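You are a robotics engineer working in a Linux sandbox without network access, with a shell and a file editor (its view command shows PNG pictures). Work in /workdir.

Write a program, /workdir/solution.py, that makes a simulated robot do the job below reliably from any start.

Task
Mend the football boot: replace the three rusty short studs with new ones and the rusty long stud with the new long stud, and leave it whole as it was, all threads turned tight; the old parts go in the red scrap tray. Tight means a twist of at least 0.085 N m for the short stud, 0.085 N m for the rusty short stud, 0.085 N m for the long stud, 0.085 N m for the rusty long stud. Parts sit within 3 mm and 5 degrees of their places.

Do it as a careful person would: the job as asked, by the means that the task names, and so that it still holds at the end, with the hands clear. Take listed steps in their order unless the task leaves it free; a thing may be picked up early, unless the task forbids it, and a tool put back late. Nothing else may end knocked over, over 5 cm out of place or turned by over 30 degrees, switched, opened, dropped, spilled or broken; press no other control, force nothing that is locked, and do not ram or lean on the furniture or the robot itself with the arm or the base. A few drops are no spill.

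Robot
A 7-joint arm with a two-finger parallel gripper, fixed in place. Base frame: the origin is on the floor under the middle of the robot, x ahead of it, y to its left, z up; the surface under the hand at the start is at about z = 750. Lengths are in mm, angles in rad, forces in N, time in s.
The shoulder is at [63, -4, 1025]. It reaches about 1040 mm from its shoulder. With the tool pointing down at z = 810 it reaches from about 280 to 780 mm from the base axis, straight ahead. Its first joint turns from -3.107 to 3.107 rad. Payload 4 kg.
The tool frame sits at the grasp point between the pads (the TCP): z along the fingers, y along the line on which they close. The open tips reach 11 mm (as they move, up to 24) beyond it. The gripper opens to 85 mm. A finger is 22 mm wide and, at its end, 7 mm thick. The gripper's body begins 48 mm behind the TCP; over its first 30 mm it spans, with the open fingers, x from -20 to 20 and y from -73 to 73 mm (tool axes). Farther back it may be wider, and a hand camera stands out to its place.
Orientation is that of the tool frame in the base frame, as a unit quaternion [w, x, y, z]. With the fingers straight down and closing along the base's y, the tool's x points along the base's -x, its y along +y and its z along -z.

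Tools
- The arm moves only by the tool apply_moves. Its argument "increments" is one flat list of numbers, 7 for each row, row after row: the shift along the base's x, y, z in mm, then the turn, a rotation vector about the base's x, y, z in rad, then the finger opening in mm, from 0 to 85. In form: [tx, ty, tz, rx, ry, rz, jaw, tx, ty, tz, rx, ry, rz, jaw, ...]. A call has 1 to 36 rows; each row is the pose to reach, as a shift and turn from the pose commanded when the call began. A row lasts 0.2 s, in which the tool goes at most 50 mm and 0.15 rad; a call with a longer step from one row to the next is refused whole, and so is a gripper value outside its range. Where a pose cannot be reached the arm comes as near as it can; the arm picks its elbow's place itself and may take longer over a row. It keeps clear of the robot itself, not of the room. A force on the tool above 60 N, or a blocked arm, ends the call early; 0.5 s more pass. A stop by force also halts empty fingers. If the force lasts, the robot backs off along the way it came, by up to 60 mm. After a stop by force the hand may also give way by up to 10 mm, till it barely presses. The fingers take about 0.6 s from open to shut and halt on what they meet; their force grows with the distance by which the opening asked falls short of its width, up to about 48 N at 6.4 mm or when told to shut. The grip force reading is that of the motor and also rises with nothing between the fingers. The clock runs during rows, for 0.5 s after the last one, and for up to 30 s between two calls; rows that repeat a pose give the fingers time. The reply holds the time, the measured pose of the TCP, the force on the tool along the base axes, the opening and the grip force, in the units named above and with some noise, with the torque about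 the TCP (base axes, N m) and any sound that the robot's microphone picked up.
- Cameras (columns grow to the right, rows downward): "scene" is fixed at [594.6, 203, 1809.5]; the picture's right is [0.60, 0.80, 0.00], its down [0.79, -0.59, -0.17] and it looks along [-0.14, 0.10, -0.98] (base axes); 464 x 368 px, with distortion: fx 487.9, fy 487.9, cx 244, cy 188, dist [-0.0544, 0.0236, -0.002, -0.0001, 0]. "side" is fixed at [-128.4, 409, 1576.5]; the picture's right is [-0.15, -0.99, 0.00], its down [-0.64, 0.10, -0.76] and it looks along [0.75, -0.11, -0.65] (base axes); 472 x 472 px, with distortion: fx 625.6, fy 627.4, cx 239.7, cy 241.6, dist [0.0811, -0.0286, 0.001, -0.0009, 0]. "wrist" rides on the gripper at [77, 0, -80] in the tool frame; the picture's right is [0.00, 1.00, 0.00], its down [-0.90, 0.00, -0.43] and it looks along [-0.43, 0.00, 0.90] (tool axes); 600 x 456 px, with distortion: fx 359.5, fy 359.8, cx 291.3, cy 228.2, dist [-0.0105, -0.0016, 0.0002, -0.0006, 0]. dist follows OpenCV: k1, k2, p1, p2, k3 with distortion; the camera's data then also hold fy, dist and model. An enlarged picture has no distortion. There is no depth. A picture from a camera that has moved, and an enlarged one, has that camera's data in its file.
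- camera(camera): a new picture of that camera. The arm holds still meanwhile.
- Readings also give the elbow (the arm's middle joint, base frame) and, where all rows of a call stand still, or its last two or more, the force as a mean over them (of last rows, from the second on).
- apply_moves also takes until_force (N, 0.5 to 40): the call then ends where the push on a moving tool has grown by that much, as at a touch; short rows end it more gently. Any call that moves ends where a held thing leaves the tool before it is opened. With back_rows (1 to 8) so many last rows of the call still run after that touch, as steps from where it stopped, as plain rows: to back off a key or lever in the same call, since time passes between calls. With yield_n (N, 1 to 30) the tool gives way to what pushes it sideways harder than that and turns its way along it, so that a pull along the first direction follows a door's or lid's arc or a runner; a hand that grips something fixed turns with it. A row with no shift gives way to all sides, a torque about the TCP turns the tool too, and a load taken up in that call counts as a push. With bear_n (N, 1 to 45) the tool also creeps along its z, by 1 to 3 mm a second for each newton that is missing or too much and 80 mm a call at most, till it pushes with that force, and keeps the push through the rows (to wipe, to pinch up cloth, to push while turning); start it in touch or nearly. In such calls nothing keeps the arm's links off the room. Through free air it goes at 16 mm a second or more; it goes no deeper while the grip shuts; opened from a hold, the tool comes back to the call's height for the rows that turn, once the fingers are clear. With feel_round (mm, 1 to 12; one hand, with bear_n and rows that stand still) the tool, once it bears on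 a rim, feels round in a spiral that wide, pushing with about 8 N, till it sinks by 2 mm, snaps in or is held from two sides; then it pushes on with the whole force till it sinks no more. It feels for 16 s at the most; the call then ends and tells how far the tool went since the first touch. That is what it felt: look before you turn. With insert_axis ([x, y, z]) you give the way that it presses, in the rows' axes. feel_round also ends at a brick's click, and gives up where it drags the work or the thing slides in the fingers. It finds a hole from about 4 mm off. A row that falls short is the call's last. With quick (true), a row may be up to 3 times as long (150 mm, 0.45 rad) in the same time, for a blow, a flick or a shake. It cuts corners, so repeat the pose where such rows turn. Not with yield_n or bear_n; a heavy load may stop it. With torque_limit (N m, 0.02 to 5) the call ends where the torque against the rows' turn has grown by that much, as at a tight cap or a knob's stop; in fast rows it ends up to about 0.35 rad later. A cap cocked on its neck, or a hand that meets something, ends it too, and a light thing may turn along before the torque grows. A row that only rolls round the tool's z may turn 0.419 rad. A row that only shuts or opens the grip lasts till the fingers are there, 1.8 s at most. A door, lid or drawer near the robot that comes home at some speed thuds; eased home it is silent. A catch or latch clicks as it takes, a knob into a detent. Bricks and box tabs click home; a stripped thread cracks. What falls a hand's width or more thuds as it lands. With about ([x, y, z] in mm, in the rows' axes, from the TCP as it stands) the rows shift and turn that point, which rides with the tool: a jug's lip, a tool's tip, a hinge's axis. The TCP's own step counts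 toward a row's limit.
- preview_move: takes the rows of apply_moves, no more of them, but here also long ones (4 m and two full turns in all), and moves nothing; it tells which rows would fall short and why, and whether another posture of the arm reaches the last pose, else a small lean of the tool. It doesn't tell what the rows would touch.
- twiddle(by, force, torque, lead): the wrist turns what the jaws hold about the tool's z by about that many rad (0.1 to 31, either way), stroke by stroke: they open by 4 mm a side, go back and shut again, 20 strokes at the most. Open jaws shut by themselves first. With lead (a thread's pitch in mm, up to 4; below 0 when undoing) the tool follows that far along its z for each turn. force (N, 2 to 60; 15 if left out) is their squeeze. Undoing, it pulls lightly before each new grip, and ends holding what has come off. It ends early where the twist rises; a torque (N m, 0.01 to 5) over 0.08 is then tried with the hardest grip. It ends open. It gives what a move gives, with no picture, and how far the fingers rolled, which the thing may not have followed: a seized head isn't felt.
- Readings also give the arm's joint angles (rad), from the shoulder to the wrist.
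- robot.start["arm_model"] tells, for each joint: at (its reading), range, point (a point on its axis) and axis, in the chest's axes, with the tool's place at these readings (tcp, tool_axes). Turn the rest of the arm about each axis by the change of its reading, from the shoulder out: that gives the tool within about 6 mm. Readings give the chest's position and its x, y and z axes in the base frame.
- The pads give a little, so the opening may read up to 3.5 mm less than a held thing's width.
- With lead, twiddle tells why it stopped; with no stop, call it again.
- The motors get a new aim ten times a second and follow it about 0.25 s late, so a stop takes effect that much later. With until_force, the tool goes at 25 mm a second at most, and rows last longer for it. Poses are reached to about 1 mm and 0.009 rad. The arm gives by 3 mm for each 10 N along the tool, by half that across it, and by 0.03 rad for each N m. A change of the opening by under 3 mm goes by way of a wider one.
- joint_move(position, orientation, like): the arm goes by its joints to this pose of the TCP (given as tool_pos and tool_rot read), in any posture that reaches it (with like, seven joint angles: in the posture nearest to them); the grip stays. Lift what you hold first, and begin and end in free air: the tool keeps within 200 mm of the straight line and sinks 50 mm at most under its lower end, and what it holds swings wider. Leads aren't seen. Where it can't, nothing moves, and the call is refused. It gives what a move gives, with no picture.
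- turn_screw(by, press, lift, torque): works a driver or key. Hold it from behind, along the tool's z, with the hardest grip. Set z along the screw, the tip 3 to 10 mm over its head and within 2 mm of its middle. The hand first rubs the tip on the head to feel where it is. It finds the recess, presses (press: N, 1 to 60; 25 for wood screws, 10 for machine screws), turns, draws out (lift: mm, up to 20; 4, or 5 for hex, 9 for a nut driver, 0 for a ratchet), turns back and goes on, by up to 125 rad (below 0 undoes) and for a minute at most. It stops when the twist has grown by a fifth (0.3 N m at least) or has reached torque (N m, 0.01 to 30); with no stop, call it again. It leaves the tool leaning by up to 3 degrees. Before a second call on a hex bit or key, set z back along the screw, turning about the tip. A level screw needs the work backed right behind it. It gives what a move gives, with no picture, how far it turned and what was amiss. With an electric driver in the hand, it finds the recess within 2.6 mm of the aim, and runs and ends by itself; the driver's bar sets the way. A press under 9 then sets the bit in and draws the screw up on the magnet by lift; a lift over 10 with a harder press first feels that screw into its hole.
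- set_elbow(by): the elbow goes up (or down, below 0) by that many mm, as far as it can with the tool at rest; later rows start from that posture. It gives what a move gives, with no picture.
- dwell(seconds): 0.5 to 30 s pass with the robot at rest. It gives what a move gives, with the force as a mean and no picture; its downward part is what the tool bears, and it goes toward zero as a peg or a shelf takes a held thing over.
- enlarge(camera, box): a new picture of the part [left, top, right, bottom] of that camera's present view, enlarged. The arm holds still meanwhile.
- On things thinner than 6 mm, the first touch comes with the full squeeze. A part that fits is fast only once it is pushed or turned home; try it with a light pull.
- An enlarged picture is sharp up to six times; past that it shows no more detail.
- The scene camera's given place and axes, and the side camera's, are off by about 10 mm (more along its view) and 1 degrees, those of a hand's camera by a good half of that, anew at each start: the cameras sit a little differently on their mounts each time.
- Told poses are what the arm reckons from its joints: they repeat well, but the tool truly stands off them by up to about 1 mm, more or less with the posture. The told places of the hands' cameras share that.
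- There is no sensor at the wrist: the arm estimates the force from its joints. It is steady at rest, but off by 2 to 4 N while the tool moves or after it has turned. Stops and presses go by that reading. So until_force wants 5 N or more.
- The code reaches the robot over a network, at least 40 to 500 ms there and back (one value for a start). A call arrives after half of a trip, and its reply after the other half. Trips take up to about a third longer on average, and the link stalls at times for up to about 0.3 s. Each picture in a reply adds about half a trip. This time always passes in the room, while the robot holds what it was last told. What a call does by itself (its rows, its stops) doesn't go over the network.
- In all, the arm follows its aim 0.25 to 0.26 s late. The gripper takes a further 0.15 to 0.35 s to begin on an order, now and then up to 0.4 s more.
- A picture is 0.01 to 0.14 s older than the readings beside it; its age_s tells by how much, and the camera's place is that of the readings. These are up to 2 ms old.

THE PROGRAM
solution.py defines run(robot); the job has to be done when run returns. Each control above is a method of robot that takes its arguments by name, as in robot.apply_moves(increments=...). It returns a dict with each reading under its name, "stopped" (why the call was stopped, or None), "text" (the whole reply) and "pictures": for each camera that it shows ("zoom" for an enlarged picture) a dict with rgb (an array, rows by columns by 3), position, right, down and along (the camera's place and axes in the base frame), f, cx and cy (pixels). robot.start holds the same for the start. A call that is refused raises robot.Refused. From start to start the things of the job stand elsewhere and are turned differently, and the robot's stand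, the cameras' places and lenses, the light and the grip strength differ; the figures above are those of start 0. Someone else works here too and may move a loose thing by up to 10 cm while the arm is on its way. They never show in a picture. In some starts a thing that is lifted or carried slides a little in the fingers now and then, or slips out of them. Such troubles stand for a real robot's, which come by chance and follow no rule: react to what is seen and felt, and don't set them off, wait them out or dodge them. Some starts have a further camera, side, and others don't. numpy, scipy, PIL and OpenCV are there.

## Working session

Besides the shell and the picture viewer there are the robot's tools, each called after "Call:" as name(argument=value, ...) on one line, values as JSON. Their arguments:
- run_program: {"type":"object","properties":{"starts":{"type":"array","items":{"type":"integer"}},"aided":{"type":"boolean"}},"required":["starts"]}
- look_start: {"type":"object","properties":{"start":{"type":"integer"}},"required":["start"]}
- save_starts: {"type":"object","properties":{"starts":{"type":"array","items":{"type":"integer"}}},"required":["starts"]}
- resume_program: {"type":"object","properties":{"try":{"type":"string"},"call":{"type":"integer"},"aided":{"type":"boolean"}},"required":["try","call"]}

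Start 0 reads:
t: 0.0
tool_pos: [332.2, 176.4, 1190.8]
tool_rot: [0.0, 0.0, 1.0, 0.0]
wrist_force: [0.0, 0.0, 0.0]
torque: [0.0, 0.0, 0.0]
width: 85.2
grasp_force: 0.1
joint angles: [0.606, 0.035, 0.035, 1.361, -0.002, 1.747, 2.573]
elbow: [75.0, 4.0, 1444.9]
chest position: [-0.0, -0.1, 1024.7]
chest axes: [[1.0, 0.0, 0.0], [0.0, 1.0, 0.0], [0.0, 0.0, 1.0]]
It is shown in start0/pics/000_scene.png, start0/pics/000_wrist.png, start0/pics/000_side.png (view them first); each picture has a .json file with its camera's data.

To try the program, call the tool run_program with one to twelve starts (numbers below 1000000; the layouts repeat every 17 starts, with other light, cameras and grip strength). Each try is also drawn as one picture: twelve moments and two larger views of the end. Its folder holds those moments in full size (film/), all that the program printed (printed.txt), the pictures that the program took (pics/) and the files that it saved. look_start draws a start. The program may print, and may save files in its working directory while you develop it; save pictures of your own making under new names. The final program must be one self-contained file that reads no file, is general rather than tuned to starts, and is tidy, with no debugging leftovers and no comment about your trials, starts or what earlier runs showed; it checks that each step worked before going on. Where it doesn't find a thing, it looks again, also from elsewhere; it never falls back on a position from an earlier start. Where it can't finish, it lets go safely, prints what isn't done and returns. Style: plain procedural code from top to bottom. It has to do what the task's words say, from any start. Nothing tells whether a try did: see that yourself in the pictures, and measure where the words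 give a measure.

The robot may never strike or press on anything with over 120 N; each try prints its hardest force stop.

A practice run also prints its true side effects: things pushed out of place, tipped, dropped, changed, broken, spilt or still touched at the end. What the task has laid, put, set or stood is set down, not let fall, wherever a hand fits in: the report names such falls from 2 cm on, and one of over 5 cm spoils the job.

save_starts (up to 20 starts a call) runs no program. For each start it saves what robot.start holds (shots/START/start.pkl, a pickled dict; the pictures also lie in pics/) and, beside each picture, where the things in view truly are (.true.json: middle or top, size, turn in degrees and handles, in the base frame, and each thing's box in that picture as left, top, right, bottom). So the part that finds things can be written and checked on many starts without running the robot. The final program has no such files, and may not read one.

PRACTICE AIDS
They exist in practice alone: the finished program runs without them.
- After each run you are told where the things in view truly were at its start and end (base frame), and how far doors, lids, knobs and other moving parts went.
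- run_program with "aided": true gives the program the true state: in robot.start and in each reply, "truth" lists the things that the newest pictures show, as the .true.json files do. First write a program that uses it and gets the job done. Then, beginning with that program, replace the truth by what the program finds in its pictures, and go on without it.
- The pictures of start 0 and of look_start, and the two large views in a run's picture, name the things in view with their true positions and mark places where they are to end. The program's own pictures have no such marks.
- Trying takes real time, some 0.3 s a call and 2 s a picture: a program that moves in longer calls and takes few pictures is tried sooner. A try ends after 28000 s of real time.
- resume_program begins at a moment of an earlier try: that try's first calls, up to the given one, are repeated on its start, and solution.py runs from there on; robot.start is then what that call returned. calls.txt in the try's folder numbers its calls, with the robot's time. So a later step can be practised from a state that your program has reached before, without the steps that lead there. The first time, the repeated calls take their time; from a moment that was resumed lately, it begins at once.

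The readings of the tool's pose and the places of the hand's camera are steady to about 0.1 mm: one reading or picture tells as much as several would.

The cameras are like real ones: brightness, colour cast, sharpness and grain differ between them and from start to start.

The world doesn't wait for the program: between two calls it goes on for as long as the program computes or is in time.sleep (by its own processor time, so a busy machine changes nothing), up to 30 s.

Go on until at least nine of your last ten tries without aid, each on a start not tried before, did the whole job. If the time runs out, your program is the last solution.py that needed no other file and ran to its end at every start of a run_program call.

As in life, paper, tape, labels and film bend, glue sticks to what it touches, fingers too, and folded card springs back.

```bash
cd /workdir; ls -laR . | head -50; for f in start0/pics/*.json; do echo $f; cat $f; echo; done; nproc; free -g; python3 -c "import cv2, scipy, numpy; print(cv2.__version__, scipy.__version__, numpy.__version__)"
```

```text
.:
total 16
drwxr-xr-x  4 agent agent 4096 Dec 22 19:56 .
drwxr-xr-x 22 root  root  4096 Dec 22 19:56 ..
drwxr-xr-x  2 agent agent 4096 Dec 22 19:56 pics
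drwxr-xr-x  3 agent agent 4096 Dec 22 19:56 start0

./pics:
total 8
drwxr-xr-x 2 agent agent 4096 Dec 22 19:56 .
drwxr-xr-x 4 agent agent 4096 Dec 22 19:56 ..

./start0:
total 12
drwxr-xr-x 3 agent agent 4096 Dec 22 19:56 .
drwxr-xr-x 4 agent agent 4096 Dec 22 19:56 ..
drwxr-xr-x 2 agent agent 4096 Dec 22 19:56 pics

./start0/pics:
total 1076
drwxr-xr-x 2 agent agent   4096 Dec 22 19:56 .
drwxr-xr-x 3 agent agent   4096 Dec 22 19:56 ..
-rw-r--r-- 1 agent agent    273 Jan  1  1970 000_scene.json
-rw-r--r-- 1 agent agent 279339 Jan  1  1970 000_scene.png
-rw-r--r-- 1 agent agent    275 Jan  1  1970 000_side.json
-rw-r--r-- 1 agent agent 402443 Jan  1  1970 000_side.png
-rw-r--r-- 1 agent agent    275 Jan  1  1970 000_wrist.json
-rw-r--r-- 1 agent agent 389948 Jan  1  1970 000_wrist.png
start0/pics/000_scene.json
{"position": [594.6, 203.0, 1809.5], "right": [0.6001, 0.7999, 0.0], "down": [0.7878, -0.591, -0.1736], "along": [-0.1388, 0.1042, -0.9848], "f": 487.9, "cx": 244.0, "cy": 188.0, "fy": 487.9, "dist": [-0.0544, 0.0236, -0.002, -0.0001, 0], "model": "radial", "age_s": 0.084}
start0/pics/000_side.json
{"position": [-128.4, 409.0, 1576.5], "right": [-0.1477, -0.989, 0.0], "down": [-0.6426, 0.0959, -0.7601], "along": [0.7518, -0.1122, -0.6498], "f": 625.6, "cx": 239.7, "cy": 241.6, "fy": 627.4, "dist": [0.0811, -0.0286, 0.001, -0.0009, 0], "model": "radial", "age_s": 0.106}
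start0/pics/000_wrist.json
{"position": [255.5, 176.9, 1270.8], "right": [-0.0007, 1.0, -0.0004], "down": [0.9025, 0.0008, 0.4308], "along": [0.4308, -0.0001, -0.9025], "f": 359.5, "cx": 291.3, "cy": 228.2, "fy": 359.8, "dist": [-0.0105, -0.0016, 0.0002, -0.0006, 0], "model": "radial", "age_s": 0.029}
2
               total        used        free      shared  buff/cache   available
Mem:               3           0           3           0           0           3
Swap:              0           0           0
4.12.0 1.16.1 2.3.5
```

View /workdir/start0/pics/000_scene.png

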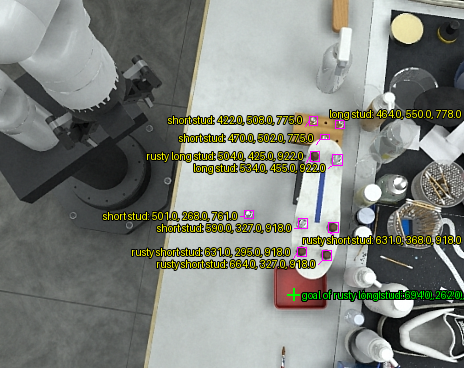

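View /workdir/start0/pics/000_wrist.png

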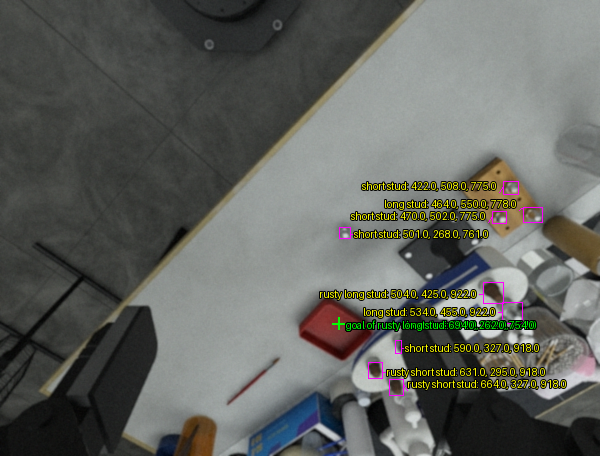

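View /workdir/start0/pics/000_side.png

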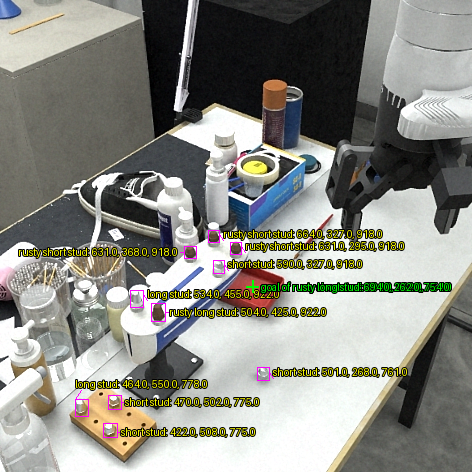

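Call:
save_starts(starts=[0,1,2,3,4,5,6,7,8,9,10,11,12,13,14,15,16])

```text
shots/0: start.pkl, pics/000_scene.true.json, pics/000_wrist.true.json, pics/000_side.true.json
shots/1: start.pkl, pics/000_scene.true.json, pics/000_wrist.true.json, pics/000_side.true.json
shots/2: start.pkl, pics/000_scene.true.json, pics/000_wrist.true.json, pics/000_side.true.json
shots/3: start.pkl, pics/000_scene.true.json, pics/000_wrist.true.json, pics/000_side.true.json
shots/4: start.pkl, pics/000_scene.true.json, pics/000_wrist.true.json, pics/000_side.true.json
shots/5: start.pkl, pics/000_scene.true.json, pics/000_wrist.true.json, pics/000_side.true.json
shots/6: start.pkl, pics/000_scene.true.json, pics/000_wrist.true.json, pics/000_side.true.json
shots/7: start.pkl, pics/000_scene.true.json, pics/000_wrist.true.json, pics/000_side.true.json
shots/8: start.pkl, pics/000_scene.true.json, pics/000_wrist.true.json, pics/000_side.true.json
shots/9: start.pkl, pics/000_scene.true.json, pics/000_wrist.true.json, pics/000_side.true.json
shots/10: start.pkl, pics/000_scene.true.json, pics/000_wrist.true.json, pics/000_side.true.json
shots/11: start.pkl, pics/000_scene.true.json, pics/000_wrist.true.json, pics/000_side.true.json
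shots/12: start.pkl, pics/000_scene.true.json, pics/000_wrist.true.json, pics/000_side.true.json
shots/13: start.pkl, pics/000_scene.true.json, pics/000_wrist.true.json, pics/000_side.true.json
shots/14: start.pkl, pics/000_scene.true.json, pics/000_wrist.true.json, pics/000_side.true.json
shots/15: start.pkl, pics/000_scene.true.json, pics/000_wrist.true.json, pics/000_side.true.json
shots/16: start.pkl, pics/000_scene.true.json, pics/000_wrist.true.json, pics/000_side.true.json
```

```bash
cd /workdir; ls shots/0 shots/0/pics; cat shots/0/pics/*.true.json; python3 -c "
import pickle
d=pickle.load(open('shots/0/start.pkl','rb'))
for k,v in d.items():
    if k=='pictures':
        for c,p in v.items(): print(c,{a:(b if a!='rgb' else b.shape) for a,b in p.items()})
    else: print(k,v)
"
```

```text
shots/0:
pics
start.pkl

shots/0/pics:
000_scene.json
000_scene.png
000_scene.true.json
000_side.json
000_side.png
000_side.true.json
000_wrist.json
000_wrist.png
000_wrist.true.json
{"time_s": 0.0, "things": [{"name": "short stud", "centre": [501.0, 268.0, 761.0], "size": [16.0, 18.0, 22.0], "yaw": -145.0, "tilt": 0, "foot_top_z": [750.0, 772.0], "box": [244, 210, 253, 218]}, {"name": "short stud", "centre": [422.0, 508.0, 775.0], "size": [16.0, 18.0, 22.0], "yaw": -45.0, "tilt": 0, "foot_top_z": [764.0, 786.0], "box": [309, 116, 317, 125]}, {"name": "short stud", "centre": [590.0, 327.0, 918.0], "size": [16.0, 18.0, 22.0], "yaw": 45.0, "tilt": 0, "foot_top_z": [907.0, 929.0], "box": [298, 218, 307, 228]}, {"name": "short stud", "centre": [470.0, 502.0, 775.0], "size": [16.0, 18.0, 22.0], "yaw": -45.0, "tilt": 0, "foot_top_z": [764.0, 786.0], "box": [320, 134, 329, 139]}, {"name": "long stud", "centre": [464.0, 550.0, 778.0], "size": [16.0, 18.0, 29.0], "yaw": -45.0, "tilt":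 0, "foot_top_z": [764.0, 793.0], "box": [335, 120, 344, 128]}, {"name": "long stud", "centre": [534.0, 455.0, 922.0], "size": [16.0, 18.0, 29.0], "yaw": 45.0, "tilt": 0, "foot_top_z": [907.0, 936.0], "box": [332, 154, 342, 165]}, {"name": "rusty short stud", "centre": [631.0, 295.0, 918.0], "size": [16.0, 18.0, 22.0], "yaw": 45.0, "tilt": 0, "foot_top_z": [907.0, 929.0], "box": [297, 247, 306, 256]}, {"name": "rusty short stud", "centre": [664.0, 327.0, 918.0], "size": [16.0, 18.0, 22.0], "yaw": 45.0, "tilt": 0, "foot_top_z": [907.0, 929.0], "box": [322, 250, 331, 260]}, {"name": "rusty short stud", "centre": [631.0, 368.0, 918.0], "size": [16.0, 18.0, 22.0], "yaw": 45.0, "tilt": 0, "foot_top_z": [907.0, 929.0], "box": [328, 222, 338, 232]}, {"name": "rusty long stud", "centre": [504.0, 425.0, 922.0], "size": [16.0, 18.0, 29.0], "yaw": 45.0, "tilt": 0, "foot_top_z": [907.0, 936.0], "box": [310, 151, 319, 161]}, {"name": "scrap tray", "top": [694.0, 262.0, 754.0], "size": [84.0, 104.0], "yaw": 143.0}]}{"time_s": 0.0, "things": [{"name": "short stud", "centre": [501.0, 268.0, 761.0], "size": [16.0, 18.0, 22.0], "yaw": -145.0, "tilt": 0, "foot_top_z": [750.0, 772.0], "box": [257, 367, 269, 380]}, {"name": "short stud", "centre": [422.0, 508.0, 775.0], "size": [16.0, 18.0, 22.0], "yaw": -45.0, "tilt": 0, "foot_top_z": [764.0, 786.0], "box": [103, 423, 117, 437]}, {"name": "short stud", "centre": [590.0, 327.0, 918.0], "size": [16.0, 18.0, 22.0], "yaw": 45.0, "tilt": 0, "foot_top_z": [907.0, 929.0], "box": [213, 260, 224, 273]}, {"name": "short stud", "centre": [470.0, 502.0, 775.0], "size": [16.0, 18.0, 22.0], "yaw": -45.0, "tilt": 0, "foot_top_z": [764.0, 786.0], "box": [108, 395, 121, 409]}, {"name": "long stud", "centre": [464.0, 550.0, 778.0], "size": [16.0, 18.0, 29.0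], "yaw": -45.0, "tilt": 0, "foot_top_z": [764.0, 793.0], "box": [75, 399, 88, 416]}, {"name": "long stud", "centre": [534.0, 455.0, 922.0], "size": [16.0, 18.0, 29.0], "yaw": 45.0, "tilt": 0, "foot_top_z": [907.0, 936.0], "box": [130, 290, 143, 307]}, {"name": "rusty short stud", "centre": [631.0, 295.0, 918.0], "size": [16.0, 18.0, 22.0], "yaw": 45.0, "tilt": 0, "foot_top_z": [907.0, 929.0], "box": [230, 242, 241, 254]}, {"name": "rusty short stud", "centre": [664.0, 327.0, 918.0], "size": [16.0, 18.0, 22.0], "yaw": 45.0, "tilt": 0, "foot_top_z": [907.0, 929.0], "box": [208, 230, 219, 242]}, {"name": "rusty short stud", "centre": [631.0, 368.0, 918.0], "size": [16.0, 18.0, 22.0], "yaw": 45.0, "tilt": 0, "foot_top_z": [907.0, 929.0], "box": [184, 246, 196, 258]}, {"name": "rusty long stud", "centre": [504.0, 425.0, 922.0], "size": [16.0, 18.0, 29.0], "yaw": 45.0, "tilt": 0, "foot_top_z": [907.0, 936.0], "box": [151, 303, 165, 321]}, {"name": "scrap tray", "top": [694.0, 262.0, 754.0], "size": [84.0, 104.0], "yaw": 143.0}]}{"time_s": 0.0, "things": [{"name": "short stud", "centre": [501.0, 268.0, 761.0], "size": [16.0, 18.0, 22.0], "yaw": -145.0, "tilt": 0, "foot_top_z": [750.0, 772.0], "box": [339, 227, 350, 238]}, {"name": "short stud", "centre": [422.0, 508.0, 775.0], "size": [16.0, 18.0, 22.0], "yaw": -45.0, "tilt": 0, "foot_top_z": [764.0, 786.0], "box": [503, 181, 518, 194]}, {"name": "short stud", "centre": [590.0, 327.0, 918.0], "size": [16.0, 18.0, 22.0], "yaw": 45.0, "tilt": 0, "foot_top_z": [907.0, 929.0], "box": [395, 340, 401, 353]}, {"name": "short stud", "centre": [470.0, 502.0, 775.0], "size": [16.0, 18.0, 22.0], "yaw": -45.0, "tilt": 0, "foot_top_z": [764.0, 786.0], "box": [492, 211, 506, 223]}, {"name": "long stud", "centre": [464.0, 550.0, 778.0], "size":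 [16.0, 18.0, 29.0], "yaw": -45.0, "tilt": 0, "foot_top_z": [764.0, 793.0], "box": [523, 207, 542, 222]}, {"name": "long stud", "centre": [534.0, 455.0, 922.0], "size": [16.0, 18.0, 29.0], "yaw": 45.0, "tilt": 0, "foot_top_z": [907.0, 936.0], "box": [502, 302, 522, 323]}, {"name": "rusty short stud", "centre": [631.0, 295.0, 918.0], "size": [16.0, 18.0, 22.0], "yaw": 45.0, "tilt": 0, "foot_top_z": [907.0, 929.0], "box": [368, 362, 382, 378]}, {"name": "rusty short stud", "centre": [664.0, 327.0, 918.0], "size": [16.0, 18.0, 22.0], "yaw": 45.0, "tilt": 0, "foot_top_z": [907.0, 929.0], "box": [389, 379, 403, 395]}, {"name": "rusty short stud", "centre": [631.0, 368.0, 918.0], "size": [16.0, 18.0, 22.0], "yaw": 45.0, "tilt": 0, "foot_top_z": [907.0, 929.0]}, {"name": "rusty long stud", "centre": [504.0, 425.0, 922.0], "size": [16.0, 18.0, 29.0], "yaw": 45.0, "tilt": 0, "foot_top_z": [907.0, 936.0], "box": [483, 282, 503, 303]}, {"name": "scrap tray", "top": [694.0, 262.0, 754.0], "size": [84.0, 104.0], "yaw": 143.0}]}stopped None
text t: 0.0
tool_pos: [332.2, 176.4, 1190.8]
tool_rot: [0.0, 0.0, 1.0, 0.0]
wrist_force: [0.0, 0.0, 0.0]
torque: [0.0, 0.0, 0.0]
width: 85.2
grasp_force: 0.1
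joint angles: [0.606, 0.035, 0.035, 1.361, -0.002, 1.747, 2.573]
elbow: [75.0, 4.0, 1444.9]
chest position: [-0.0, -0.1, 1024.7]
chest axes: [[1.0, 0.0, 0.0], [0.0, 1.0, 0.0], [0.0, 0.0, 1.0]]
t 0.0
tool_pos [332.2, 176.4, 1190.8]
tool_rot [0.0, 0.0, 1.0, 0.0]
wrist_force [0.0, 0.0, 0.0]
torque [0.0, 0.0, 0.0]
width 85.2
grasp_force 0.1
joint angles [0.606, 0.035, 0.035, 1.361, -0.002, 1.747, 2.573]
elbow [75.0, 4.0, 1444.9]
chest position [-0.0, -0.1, 1024.7]
chest axes [[1.0, 0.0, 0.0], [0.0, 1.0, 0.0], [0.0, 0.0, 1.0]]
scene {'position': array([ 594.6,  203. , 1809.5]), 'right': array([0.6001, 0.7999, 0.    ]), 'down': array([ 0.7878, -0.591 , -0.1736]), 'along': array([-0.1388,  0.1042, -0.9848]), 'f': 487.9, 'cx': 244.0, 'cy': 188.0, 'fy': 487.9, 'dist': array([-0.0544,  0.0236, -0.002 , -0.0001,  0.    ]), 'model': 'radial', 'age_s': 0.084, 'rgb': (368, 464, 3)}
wrist {'position': array([ 255.5,  176.9, 1270.8]), 'right': array([-7.e-04,  1.e+00, -4.e-04]), 'down': array([9.025e-01, 8.000e-04, 4.308e-01]), 'along': array([ 4.308e-01, -1.000e-04, -9.025e-01]), 'f': 359.5, 'cx': 291.3, 'cy': 228.2, 'fy': 359.8, 'dist': array([-0.0105, -0.0016,  0.0002, -0.0006,  0.    ]), 'model': 'radial', 'age_s': 0.029, 'rgb': (456, 600, 3)}
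side {'position': array([-128.4,  409. , 1576.5]), 'right': array([-0.1477, -0.989 ,  0.    ]), 'down': array([-0.6426,  0.0959, -0.7601]), 'along': array([ 0.7518, -0.1122, -0.6498]), 'f': 625.6, 'cx': 239.7, 'cy': 241.6, 'fy': 627.4, 'dist': array([ 0.0811, -0.0286,  0.001 , -0.0009,  0.    ]), 'model': 'radial', 'age_s': 0.106, 'rgb': (472, 472, 3)}
arm_model {'at': [0.60545, 0.03438, 0.03578, 1.36066, -0.00122, 1.74655, 2.57227], 'range': [[-3.05433, 3.05433], [-2.19911, 2.19911], [-3.05433, 3.05433], [0.03491, 2.53073], [-3.05433, 3.05433], [-2.04204, 2.04204], [-3.05433, 3.05433]], 'point': [[60.0, 0.0, -128.4], [63.1, -4.4, 0.0], [72.6, -5.6, 210.3], [75.1, 3.9, 420.5], [244.5, 120.0, 457.0], [332.2, 176.4, 475.5], [332.1, 176.6, 308.0]], 'axis': [[0.0, 0.0, 1.0], [-0.5691, 0.8223, 0.0], [-0.0282, -0.0195, -0.9994], [-0.5394, 0.8421, -0.0012], [-0.829, -0.5312, -0.1749], [-0.5395, 0.842, 0.0], [0.0, 0.0, 1.0]], 'slides': [False, False, False, False, False, False, False], 'tcp': [332.1, 176.6, 166.0], 'tool_axes': [[-1.0, -0.0005, 0.0], [-0.0005, 1.0, 0.0], [0.0, 0.0, -1.0]]}
```

```bash
cd /workdir; cat > tools_dump.py <<'E'
import pickle, json, numpy as np, cv2, sys
for s in range(17):
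    d=pickle.load(open(f'shots/{s}/start.pkl','rb'))
    t=json.load(open(f'shots/{s}/pics/000_scene.true.json'))
    print('==',s,d['tool_pos'],d['tool_rot'],d['joint angles'],d['chest position'], {c:(p['rgb'].shape,np.round(p['position']).tolist(),p['f']) for c,p in d['pictures'].items()})
    for x in t['things']:
        print('   ',x['name'],x.get('centre',x.get('top')),x['size'],x['yaw'],x.get('tilt'),x.get('foot_top_z'))
E
python3 tools_dump.py
```

```text
== 0 [332.2, 176.4, 1190.8] [0.0, 0.0, 1.0, 0.0] [0.606, 0.035, 0.035, 1.361, -0.002, 1.747, 2.573] [-0.0, -0.1, 1024.7] {'scene': ((368, 464, 3), [595.0, 203.0, 1810.0], 487.9), 'wrist': ((456, 600, 3), [256.0, 177.0, 1271.0], 359.5), 'side': ((472, 472, 3), [-128.0, 409.0, 1576.0], 625.6)}
    short stud [501.0, 268.0, 761.0] [16.0, 18.0, 22.0] -145.0 0 [750.0, 772.0]
    short stud [422.0, 508.0, 775.0] [16.0, 18.0, 22.0] -45.0 0 [764.0, 786.0]
    short stud [590.0, 327.0, 918.0] [16.0, 18.0, 22.0] 45.0 0 [907.0, 929.0]
    short stud [470.0, 502.0, 775.0] [16.0, 18.0, 22.0] -45.0 0 [764.0, 786.0]
    long stud [464.0, 550.0, 778.0] [16.0, 18.0, 29.0] -45.0 0 [764.0, 793.0]
    long stud [534.0, 455.0, 922.0] [16.0, 18.0, 29.0] 45.0 0 [907.0, 936.0]
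    rusty short stud [631.0, 295.0, 918.0] [16.0, 18.0, 22.0] 45.0 0 [907.0, 929.0]
    rusty short stud [664.0, 327.0, 918.0] [16.0, 18.0, 22.0] 45.0 0 [907.0, 929.0]
    rusty short stud [631.0, 368.0, 918.0] [16.0, 18.0, 22.0] 45.0 0 [907.0, 929.0]
    rusty long stud [504.0, 425.0, 922.0] [16.0, 18.0, 29.0] 45.0 0 [907.0, 936.0]
    scrap tray [694.0, 262.0, 754.0] [84.0, 104.0] 143.0 None None
== 1 [386.8, -247.9, 1115.6] [-0.001, -0.001, 1.0, 0.001] [-0.26, 0.241, 0.525, 1.384, -0.119, 1.552, -2.365] [-0.0, -0.1, 1024.9] {'scene': ((368, 464, 3), [451.0, -593.0, 1751.0], 470.6), 'wrist': ((456, 600, 3), [310.0, -248.0, 1196.0], 359.5), 'side': ((472, 472, 3), [-427.0, -390.0, 1460.0], 589.5)}
    short stud [334.0, -335.0, 761.0] [16.0, 18.0, 22.0] 58.0 0 [750.0, 772.0]
    short stud [489.0, -313.0, 775.0] [16.0, 18.0, 22.0] -135.0 0 [764.0, 786.0]
    short stud [292.0, -484.0, 918.0] [16.0, 18.0, 22.0] -45.0 0 [907.0, 929.0]
    short stud [483.0, -361.0, 775.0] [16.0, 18.0, 22.0] -135.0 0 [764.0, 786.0]
    long stud [531.0, -356.0, 778.0] [16.0, 18.0, 29.0] -135.0 0 [764.0, 793.0]
    long stud [420.0, -428.0, 922.0] [16.0, 18.0, 29.0] -45.0 0 [907.0, 936.0]
    rusty short stud [259.0, -525.0, 918.0] [16.0, 18.0, 22.0] -45.0 0 [907.0, 929.0]
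    rusty short stud [292.0, -558.0, 918.0] [16.0, 18.0, 22.0] -45.0 0 [907.0, 929.0]
    rusty short stud [333.0, -525.0, 918.0] [16.0, 18.0, 22.0] -45.0 0 [907.0, 929.0]
    rusty long stud [389.0, -398.0, 922.0] [16.0, 18.0, 29.0] -45.0 0 [907.0, 936.0]
    scrap tray [193.0, -585.0, 754.0] [84.0, 104.0] -125.0 None NoneTraceback (most recent call last):
  File "/workdir/tools_dump.py", line 7, in <module>
    print('   ',x['name'],x.get('centre',x.get('top')),x['size'],x['yaw'],x.get('tilt'),x.get('foot_top_z'))
                                                       ~^^^^^^^^
KeyError: 'size'
```

```bash
cd /workdir; mkdir -p my; python3 -c "
import pickle, numpy as np, cv2
for cam in ['scene','wrist','side']:
  for part,rng in enumerate([range(0,9),range(9,17)]):
    W=np.zeros((3*480,3*620,3),np.uint8)
    for i,s in enumerate(rng):
        d=pickle.load(open(f'shots/{s}/start.pkl','rb'))
        if cam not in d['pictures']: continue
        im=d['pictures'][cam]['rgb'][:,:,::-1]
        k=min(620/im.shape[1],480/im.shape[0])
        im=cv2.resize(im,None,fx=k,fy=k)[:480,:620].copy()
        cv2.putText(im,str(s),(5,25),0,1,(0,255,255),2)
        W[i//3*480:i//3*480+im.shape[0],i%3*620:i%3*620+im.shape[1]]=im
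    cv2.imwrite(f'my/all_{cam}{part}.png',W)
"
```

```text
(no output)
```

```bash
cd /workdir; cat > tools_dump.py <<'E'
import pickle, json, numpy as np, cv2, sys
for s in range(17):
    d=pickle.load(open(f'shots/{s}/start.pkl','rb'))
    t=json.load(open(f'shots/{s}/pics/000_scene.true.json'))
    print('==',s,d['tool_pos'],d['joint angles'],d['chest position'], {c:(np.round(p['position']).tolist(),p['f']) for c,p in d['pictures'].items()})
    o=[]
    for x in t['things']:
        if 'size' not in x: o.append(str(x)); continue
        o.append('%s %s y%d t%s'%(''.join(w[0] for w in x['name'].split()),[int(v) for v in x.get('centre',x.get('top'))],x['yaw'],x.get('tilt')))
    print('   ','; '.join(o))
E
python3 tools_dump.py
```

```text
== 0 [332.2, 176.4, 1190.8] [0.606, 0.035, 0.035, 1.361, -0.002, 1.747, 2.573] [-0.0, -0.1, 1024.7] {'scene': ([595.0, 203.0, 1810.0], 487.9), 'wrist': ([256.0, 177.0, 1271.0], 359.5), 'side': ([-128.0, 409.0, 1576.0], 625.6)}
    ss [501, 268, 761] y-145 t0; ss [422, 508, 775] y-45 t0; ss [590, 327, 918] y45 t0; ss [470, 502, 775] y-45 t0; ls [464, 550, 778] y-45 t0; ls [534, 455, 922] y45 t0; rss [631, 295, 918] y45 t0; rss [664, 327, 918] y45 t0; rss [631, 368, 918] y45 t0; rls [504, 425, 922] y45 t0; st [694, 262, 754] y143 tNone
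== 1 [386.8, -247.9, 1115.6] [-0.26, 0.241, 0.525, 1.384, -0.119, 1.552, -2.365] [-0.0, -0.1, 1024.9] {'scene': ([451.0, -593.0, 1751.0], 470.6), 'wrist': ([310.0, -248.0, 1196.0], 359.5), 'side': ([-427.0, -390.0, 1460.0], 589.5)}
    ss [334, -335, 761] y58 t0; ss [489, -313, 775] y-135 t0; ss [292, -484, 918] y-45 t0; ss [483, -361, 775] y-135 t0; ls [531, -356, 778] y-135 t0; ls [420, -428, 922] y-45 t0; rss [259, -525, 918] y-45 t0; rss [292, -558, 918] y-45 t0; rss [333, -525, 918] y-45 t0; rls [389, -398, 922] y-45 t0; st [193, -585, 754] y-125 tNone; {'name': 'water mister trigger', 'centre': [543.0, -284.0, 915.0], 'handles': [[538.0, -289.0, 904.0]], 'moves': 'turns', 'axis': [0.71, -0.71, 0.0], 'pivot': [548.0, -279.0, 940.0], 'now': -0.0, 'shut_open': [0.0, 22.0], 'box': [367, 238, 380, 246]}; {'name': 'amber soap bottle pump', 'centre': [578.0, -395.0, 907.0], 'handles': [[580.0, -393.0, 917.0]], 'moves': 'slides', 'axis': [0.0, 0.0, -1.0], 'now': -0.0, 'shut_open': [0.0, 11.0], 'box': [353, 294, 374, 309]}; wwm [561, -266, 854] y45 t0; l [562, -461, 901] y-30 t0; sr [486, -337, 760] y-135 t0
== 2 [298.3, -229.1, 1191.1] [-0.297, 0.042, 0.508, 1.356, -0.021, 1.749, -2.34] [0.1, -0.2, 1024.8] {'scene': ([461.0, 68.0, 1813.0], 487.9), 'wrist': ([221.0, -230.0, 1271.0], 359.5), 'side': ([103.0, 671.0, 1889.0], 630.7)}
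    ss [513, 152, 761] y89 t0; ss [559, 233, 775] y-90 t0; ss [549, -36, 918] y0 t0; ss [589, 195, 775] y-90 t0; ls [619, 233, 778] y-90 t0; ls [599, 94, 922] y0 t0; rss [555, -88, 918] y0 t0; rss [601, -88, 918] y0 t0; rss [607, -36, 918] y0 t0; rls [556, 94, 922] y0 t0; st [582, -205, 754] y-90 tNone
== 3 [368.4, 78.3, 1205.6] [2.105, -0.367, 1.311, 1.349, 0.37, 1.869, 2.443] [0.0, -0.1, 1024.8] {'scene': ([426.0, 190.0, 1821.0], 487.9), 'wrist': ([292.0, 78.0, 1285.0], 359.5), 'side': ([399.0, -402.0, 1533.0], 606.8)}
    ss [582, 216, 761] y-149 t0; ss [424, 444, 775] y-50 t0; ss [590, 257, 918] y45 t0; ss [471, 434, 775] y-50 t0; ls [470, 482, 778] y-50 t0; ls [534, 384, 922] y45 t0; rss [631, 224, 918] y45 t0; rss [664, 257, 918] y45 t0; rss [631, 298, 918] y45 t0; rls [504, 354, 922] y45 t0; st [733, 161, 754] y-45 tNone
== 4 [375.2, 32.6, 1166.3] [1.939, -0.426, 1.253, 1.492, 0.412, 1.77, 2.513] [0.1, -0.0, 1025.0] {'scene': ([611.0, -81.0, 1764.0], 420.0), 'wrist': ([299.0, 33.0, 1246.0], 359.5), 'side': ([1163.0, -467.0, 1812.0], 630.7)}
    ss [592, 219, 761] y24 t0; ss [665, 164, 775] y-94 t0; ss [649, -86, 918] y0 t0; ss [692, 124, 775] y-94 t0; ls [724, 159, 778] y-94 t0; ls [699, 44, 922] y0 t0; rss [655, -138, 918] y0 t0; rss [701, -138, 918] y0 t0; rss [707, -86, 918] y0 t0; rls [656, 44, 922] y0 t0; st [580, -180, 754] y70 tNone; {'name': 'water mister trigger', 'centre': [685.0, 233.0, 915.0], 'handles': [[685.0, 227.0, 904.0]], 'moves': 'turns', 'axis': [1.0, 0.0, 0.0], 'pivot': [685.0, 240.0, 940.0], 'now': -0.0, 'shut_open': [0.0, 22.0], 'box': [365, 156, 373, 166]}
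== 5 [345.9, 147.8, 1127.6] [0.346, 0.021, -0.131, 1.576, 0.003, 1.543, 2.665] [-0.1, 0.2, 1024.7] {'scene': ([576.0, -85.0, 1814.0], 411.7), 'wrist': ([269.0, 147.0, 1208.0], 359.5), 'side': ([333.0, 425.0, 1615.0], 574.7)}
    ss [560, -185, 761] y59 t0; ss [609, 119, 775] y-84 t0; ss [599, -136, 918] y0 t0; ss [642, 84, 775] y-84 t0; ls [668, 125, 778] y-84 t0; ls [649, -6, 922] y0 t0; rss [605, -188, 918] y0 t0; rss [651, -188, 918] y0 t0; rss [657, -136, 918] y0 t0; rls [606, -6, 922] y0 t0; st [632, -305, 754] y-90 tNone; {'name': 'water mister trigger', 'centre': [635.0, 183.0, 915.0], 'handles': [[635.0, 176.0, 904.0]], 'moves': 'turns', 'axis': [1.0, 0.0, 0.0], 'pivot': [635.0, 190.0, 940.0], 'now': -0.0, 'shut_open': [0.0, 22.0]}; wwm [635, 209, 854] y90 t0
== 6 [354.4, -292.6, 1090.8] [-0.756, 0.246, 0.04, 1.428, -0.01, 1.468, -2.346] [0.2, 0.1, 1024.7] {'scene': ([554.0, -154.0, 1773.0], 461.8), 'wrist': ([278.0, -292.0, 1171.0], 359.5), 'side': ([672.0, 390.0, 1553.0], 520.6)}
    ss [527, -217, 761] y-111 t0; ss [607, 62, 775] y-96 t0; ss [599, -186, 918] y0 t0; ss [633, 22, 775] y-96 t0; ls [666, 57, 778] y-96 t0; ls [650, -56, 922] y0 t0; rss [605, -238, 918] y0 t0; rss [651, -238, 918] y0 t0; rss [657, -186, 918] y0 t0; rls [607, -56, 922] y0 t0; st [538, -308, 754] y-169 tNone; rst [538, -308, 764] y-169 t0; {'name': 'conditioner bottle pump', 'centre': [740.0, -269.0, 897.0], 'handles': [[738.0, -268.0, 907.0]], 'moves': 'slides', 'axis': [0.0, 0.0, -1.0], 'now': -0.0, 'shut_open': [0.0, 11.0], 'box': [159, 283, 174, 303]}
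== 7 [337.3, -166.8, 1178.5] [-0.382, 0.024, 0.171, 1.41, -0.003, 1.707, -2.587] [0.0, 0.2, 1024.9] {'scene': ([555.0, -27.0, 1744.0], 456.5), 'wrist': ([260.0, -168.0, 1259.0], 359.5), 'side': ([159.0, 484.0, 1537.0], 503.2)}
    ss [462, 199, 761] y159 t0; ss [556, 175, 775] y-87 t0; ss [549, -86, 918] y0 t0; ss [588, 139, 775] y-87 t0; ls [616, 179, 778] y-87 t0; ls [599, 44, 922] y0 t0; rss [555, -138, 918] y0 t0; rss [601, -138, 918] y0 t0; rss [607, -86, 918] y0 t0; rls [556, 44, 922] y0 t0; st [444, -51, 754] y133 tNone; rst [444, -51, 764] y133 t0
== 8 [372.7, 48.9, 1144.7] [1.951, -0.405, 1.274, 1.566, 0.389, 1.691, 2.492] [0.0, 0.0, 1024.8] {'scene': ([224.0, -268.0, 1784.0], 487.9), 'wrist': ([296.0, 49.0, 1225.0], 359.5), 'side': ([837.0, 345.0, 1544.0], 547.2)}
    ss [480, -210, 761] y-65 t0; ss [561, 60, 775] y-93 t0; ss [549, -186, 918] y0 t0; ss [589, 21, 775] y-93 t0; ls [621, 57, 778] y-93 t0; ls [600, -56, 922] y0 t0; rss [555, -238, 918] y0 t0; rss [601, -238, 918] y0 t0; rss [607, -186, 918] y0 t0; rls [557, -56, 922] y0 t0; st [589, -323, 754] y-179 tNone; {'name': 'water mister trigger', 'centre': [585.0, 133.0, 915.0], 'handles': [[585.0, 127.0, 904.0]], 'moves': 'turns', 'axis': [1.0, 0.0, 0.0], 'pivot': [585.0, 140.0, 940.0], 'now': -0.0, 'shut_open': [0.0, 22.0], 'box': [164, 96, 176, 109]}; wwm [585, 159, 854] y90 t0; {'name': 'amber soap bottle pump', 'centre': [688.0, 80.0, 907.0], 'handles': [[688.0, 82.0, 917.0]], 'moves': 'slides', 'axis': [0.0, 0.0, -1.0], 'now': -0.0, 'shut_open': [0.0, 11.0], 'box': [211, 69, 229, 83]}; l [723, 21, 901] y15 t0; sr [575, 40, 760] y-93 t0
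== 9 [363.2, -235.5, 1171.0] [-0.414, 0.169, 0.319, 1.276, -0.054, 1.702, -2.421] [-0.1, -0.2, 1024.8] {'scene': ([427.0, -42.0, 1749.0], 477.7), 'wrist': ([286.0, -236.0, 1251.0], 359.5), 'side': ([90.0, 427.0, 1416.0], 537.1)}
    ss [549, 118, 761] y-103 t0; ss [617, 124, 775] y-90 t0; ss [599, -136, 918] y0 t0; ss [647, 86, 775] y-90 t0; ls [677, 124, 778] y-90 t0; ls [650, -6, 922] y0 t0; rss [605, -188, 918] y0 t0; rss [651, -188, 918] y0 t0; rss [657, -136, 918] y0 t0; rls [607, -6, 922] y0 t0; st [509, -202, 754] y-33 tNone; rst [509, -202, 764] y-33 t0
== 10 [376.1, -20.7, 1187.0] [1.852, -0.48, 1.208, 1.421, 0.469, 1.871, 2.604] [0.0, 0.2, 1024.7] {'scene': ([685.0, -43.0, 1701.0], 467.2), 'wrist': ([299.0, -21.0, 1267.0], 359.5), 'side': ([164.0, 401.0, 1510.0], 514.6)}
    ss [502, 103, 761] y-80 t0; ss [570, 107, 775] y-93 t0; ss [549, -136, 918] y0 t0; ss [598, 67, 775] y-93 t0; ls [630, 104, 778] y-93 t0; ls [600, -6, 922] y0 t0; rss [555, -188, 918] y0 t0; rss [601, -188, 918] y0 t0; rss [607, -136, 918] y0 t0; rls [557, -6, 922] y0 t0; st [465, -194, 754] y66 tNone; {'name': 'water mister trigger', 'centre': [585.0, 183.0, 915.0], 'handles': [[585.0, 177.0, 904.0]], 'moves': 'turns', 'axis': [1.0, 0.0, 0.0], 'pivot': [585.0, 190.0, 940.0], 'now': -0.0, 'shut_open': [0.0, 22.0], 'box': [379, 314, 390, 322]}; {'name': 'amber soap bottle pump', 'centre': [688.0, 130.0, 907.0], 'handles': [[688.0, 132.0, 917.0]], 'moves': 'slides', 'axis': [0.0, 0.0, -1.0], 'now': -0.0, 'shut_open': [0.0, 11.0], 'box': [337, 372, 363, 386]}
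== 11 [365.0, 92.2, 1197.3] [2.135, -0.363, 1.312, 1.379, 0.365, 1.841, 2.405] [-0.0, -0.0, 1024.9] {'scene': ([682.0, 204.0, 1767.0], 434.7), 'wrist': ([288.0, 92.0, 1278.0], 359.5), 'side': ([136.0, 500.0, 1477.0], 594.9)}
    ss [596, 134, 759] y-110 t112; ss [658, 221, 775] y-90 t0; ss [649, -36, 918] y0 t0; ss [688, 183, 775] y-90 t0; ls [718, 221, 778] y-90 t0; ls [699, 94, 922] y0 t0; rss [655, -88, 918] y0 t0; rss [701, -88, 918] y0 t0; rss [707, -36, 918] y0 t0; rls [656, 94, 922] y0 t0; st [682, -205, 754] y-90 tNone
== 12 [418.2, -190.5, 1091.1] [-0.01, 0.243, 0.635, 1.473, -0.143, 1.473, -2.496] [-0.1, 0.1, 1024.8] {'scene': ([441.0, 138.0, 1712.0], 429.8), 'wrist': ([341.0, -191.0, 1171.0], 359.5), 'side': ([163.0, 725.0, 1678.0], 630.7)}
    ss [618, -54, 761] y86 t0; ss [667, 124, 775] y-90 t0; ss [649, -136, 918] y0 t0; ss [697, 86, 775] y-90 t0; ls [727, 124, 778] y-90 t0; ls [699, -6, 922] y0 t0; rss [655, -188, 918] y0 t0; rss [701, -188, 918] y0 t0; rss [707, -136, 918] y0 t0; rls [656, -6, 922] y0 t0; st [563, -169, 754] y59 tNone; rst [563, -169, 764] y59 t0; {'name': 'conditioner bottle pump', 'centre': [790.0, -219.0, 897.0], 'handles': [[788.0, -218.0, 907.0]], 'moves': 'slides', 'axis': [0.0, 0.0, -1.0], 'now': -0.0, 'shut_open': [0.0, 11.0], 'box': [193, 95, 206, 114]}
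== 13 [180.1, -330.4, 1189.1] [-0.791, 0.098, 0.504, 1.307, -0.047, 1.749, -1.855] [0.1, 0.1, 1024.8] {'scene': ([408.0, -72.0, 1854.0], 438.9), 'wrist': ([103.0, -330.0, 1269.0], 359.5), 'side': ([127.0, 444.0, 1518.0], 630.7)}
    ss [506, -296, 761] y-50 t0; ss [618, 23, 775] y-96 t0; ss [599, -236, 918] y0 t0; ss [644, -18, 775] y-96 t0; ls [677, 17, 778] y-96 t0; ls [650, -106, 922] y0 t0; rss [605, -288, 918] y0 t0; rss [651, -288, 918] y0 t0; rss [657, -236, 918] y0 t0; rls [607, -106, 922] y0 t0; st [632, -405, 754] y-90 tNone
== 14 [419.8, -187.3, 1135.1] [-0.12, 0.225, 0.485, 1.337, -0.105, 1.606, -2.55] [0.2, 0.0, 1024.7] {'scene': ([558.0, -43.0, 1819.0], 444.8), 'wrist': ([343.0, -188.0, 1215.0], 359.5), 'side': ([1004.0, -411.0, 1518.0], 522.6)}
    ss [543, 53, 761] y156 t0; ss [661, 216, 775] y-80 t0; ss [649, -36, 918] y0 t0; ss [697, 183, 775] y-80 t0; ls [720, 226, 778] y-80 t0; ls [699, 94, 922] y0 t0; rss [655, -88, 918] y0 t0; rss [701, -88, 918] y0 t0; rss [707, -36, 918] y0 t0; rls [656, 94, 922] y0 t0; st [675, -165, 754] y68 tNone; {'name': 'conditioner bottle pump', 'centre': [790.0, -119.0, 897.0], 'handles': [[788.0, -118.0, 907.0]], 'moves': 'slides', 'axis': [0.0, 0.0, -1.0], 'now': -0.0, 'shut_open': [0.0, 11.0], 'box': [330, 293, 346, 310]}; {'name': 'white foam cleaner bottle pump', 'centre': [820.0, -246.0, 947.0], 'handles': [[818.0, -245.0, 957.0]], 'moves': 'slides', 'axis': [0.0, 0.0, -1.0], 'now': -0.0, 'shut_open': [0.0, 11.0], 'box': [326, 364, 342, 385]}
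== 15 [334.6, -172.7, 1209.9] [-0.127, 0.035, 0.466, 1.3, -0.016, 1.808, -2.552] [0.0, -0.0, 1024.8] {'scene': ([387.0, 130.0, 1806.0], 467.3), 'wrist': ([257.0, -172.0, 1290.0], 359.5), 'side': ([976.0, -129.0, 1608.0], 540.4)}
    ss [446, -27, 761] y-17 t0; ss [567, 174, 775] y-90 t0; ss [549, -86, 918] y0 t0; ss [597, 136, 775] y-90 t0; ls [627, 174, 778] y-90 t0; ls [599, 44, 922] y0 t0; rss [555, -138, 918] y0 t0; rss [601, -138, 918] y0 t0; rss [607, -86, 918] y0 t0; rls [556, 44, 922] y0 t0; st [582, -255, 754] y-90 tNone
== 16 [365.0, -279.8, 1144.8] [-0.506, 0.241, 0.33, 1.272, -0.077, 1.641, -2.318] [-0.2, 0.0, 1024.9] {'scene': ([592.0, 223.0, 1691.0], 389.8), 'wrist': ([288.0, -280.0, 1225.0], 359.5), 'side': ([24.0, 635.0, 1727.0], 630.7)}
    ss [545, 7, 761] y-171 t0; ss [606, 126, 775] y-87 t0; ss [599, -136, 918] y0 t0; ss [638, 90, 775] y-87 t0; ls [666, 130, 778] y-87 t0; ls [650, -6, 922] y0 t0; rss [605, -188, 918] y0 t0; rss [651, -188, 918] y0 t0; rss [657, -136, 918] y0 t0; rls [607, -6, 922] y0 t0; st [506, -116, 754] y29 tNone; rst [506, -116, 764] y29 t0
```

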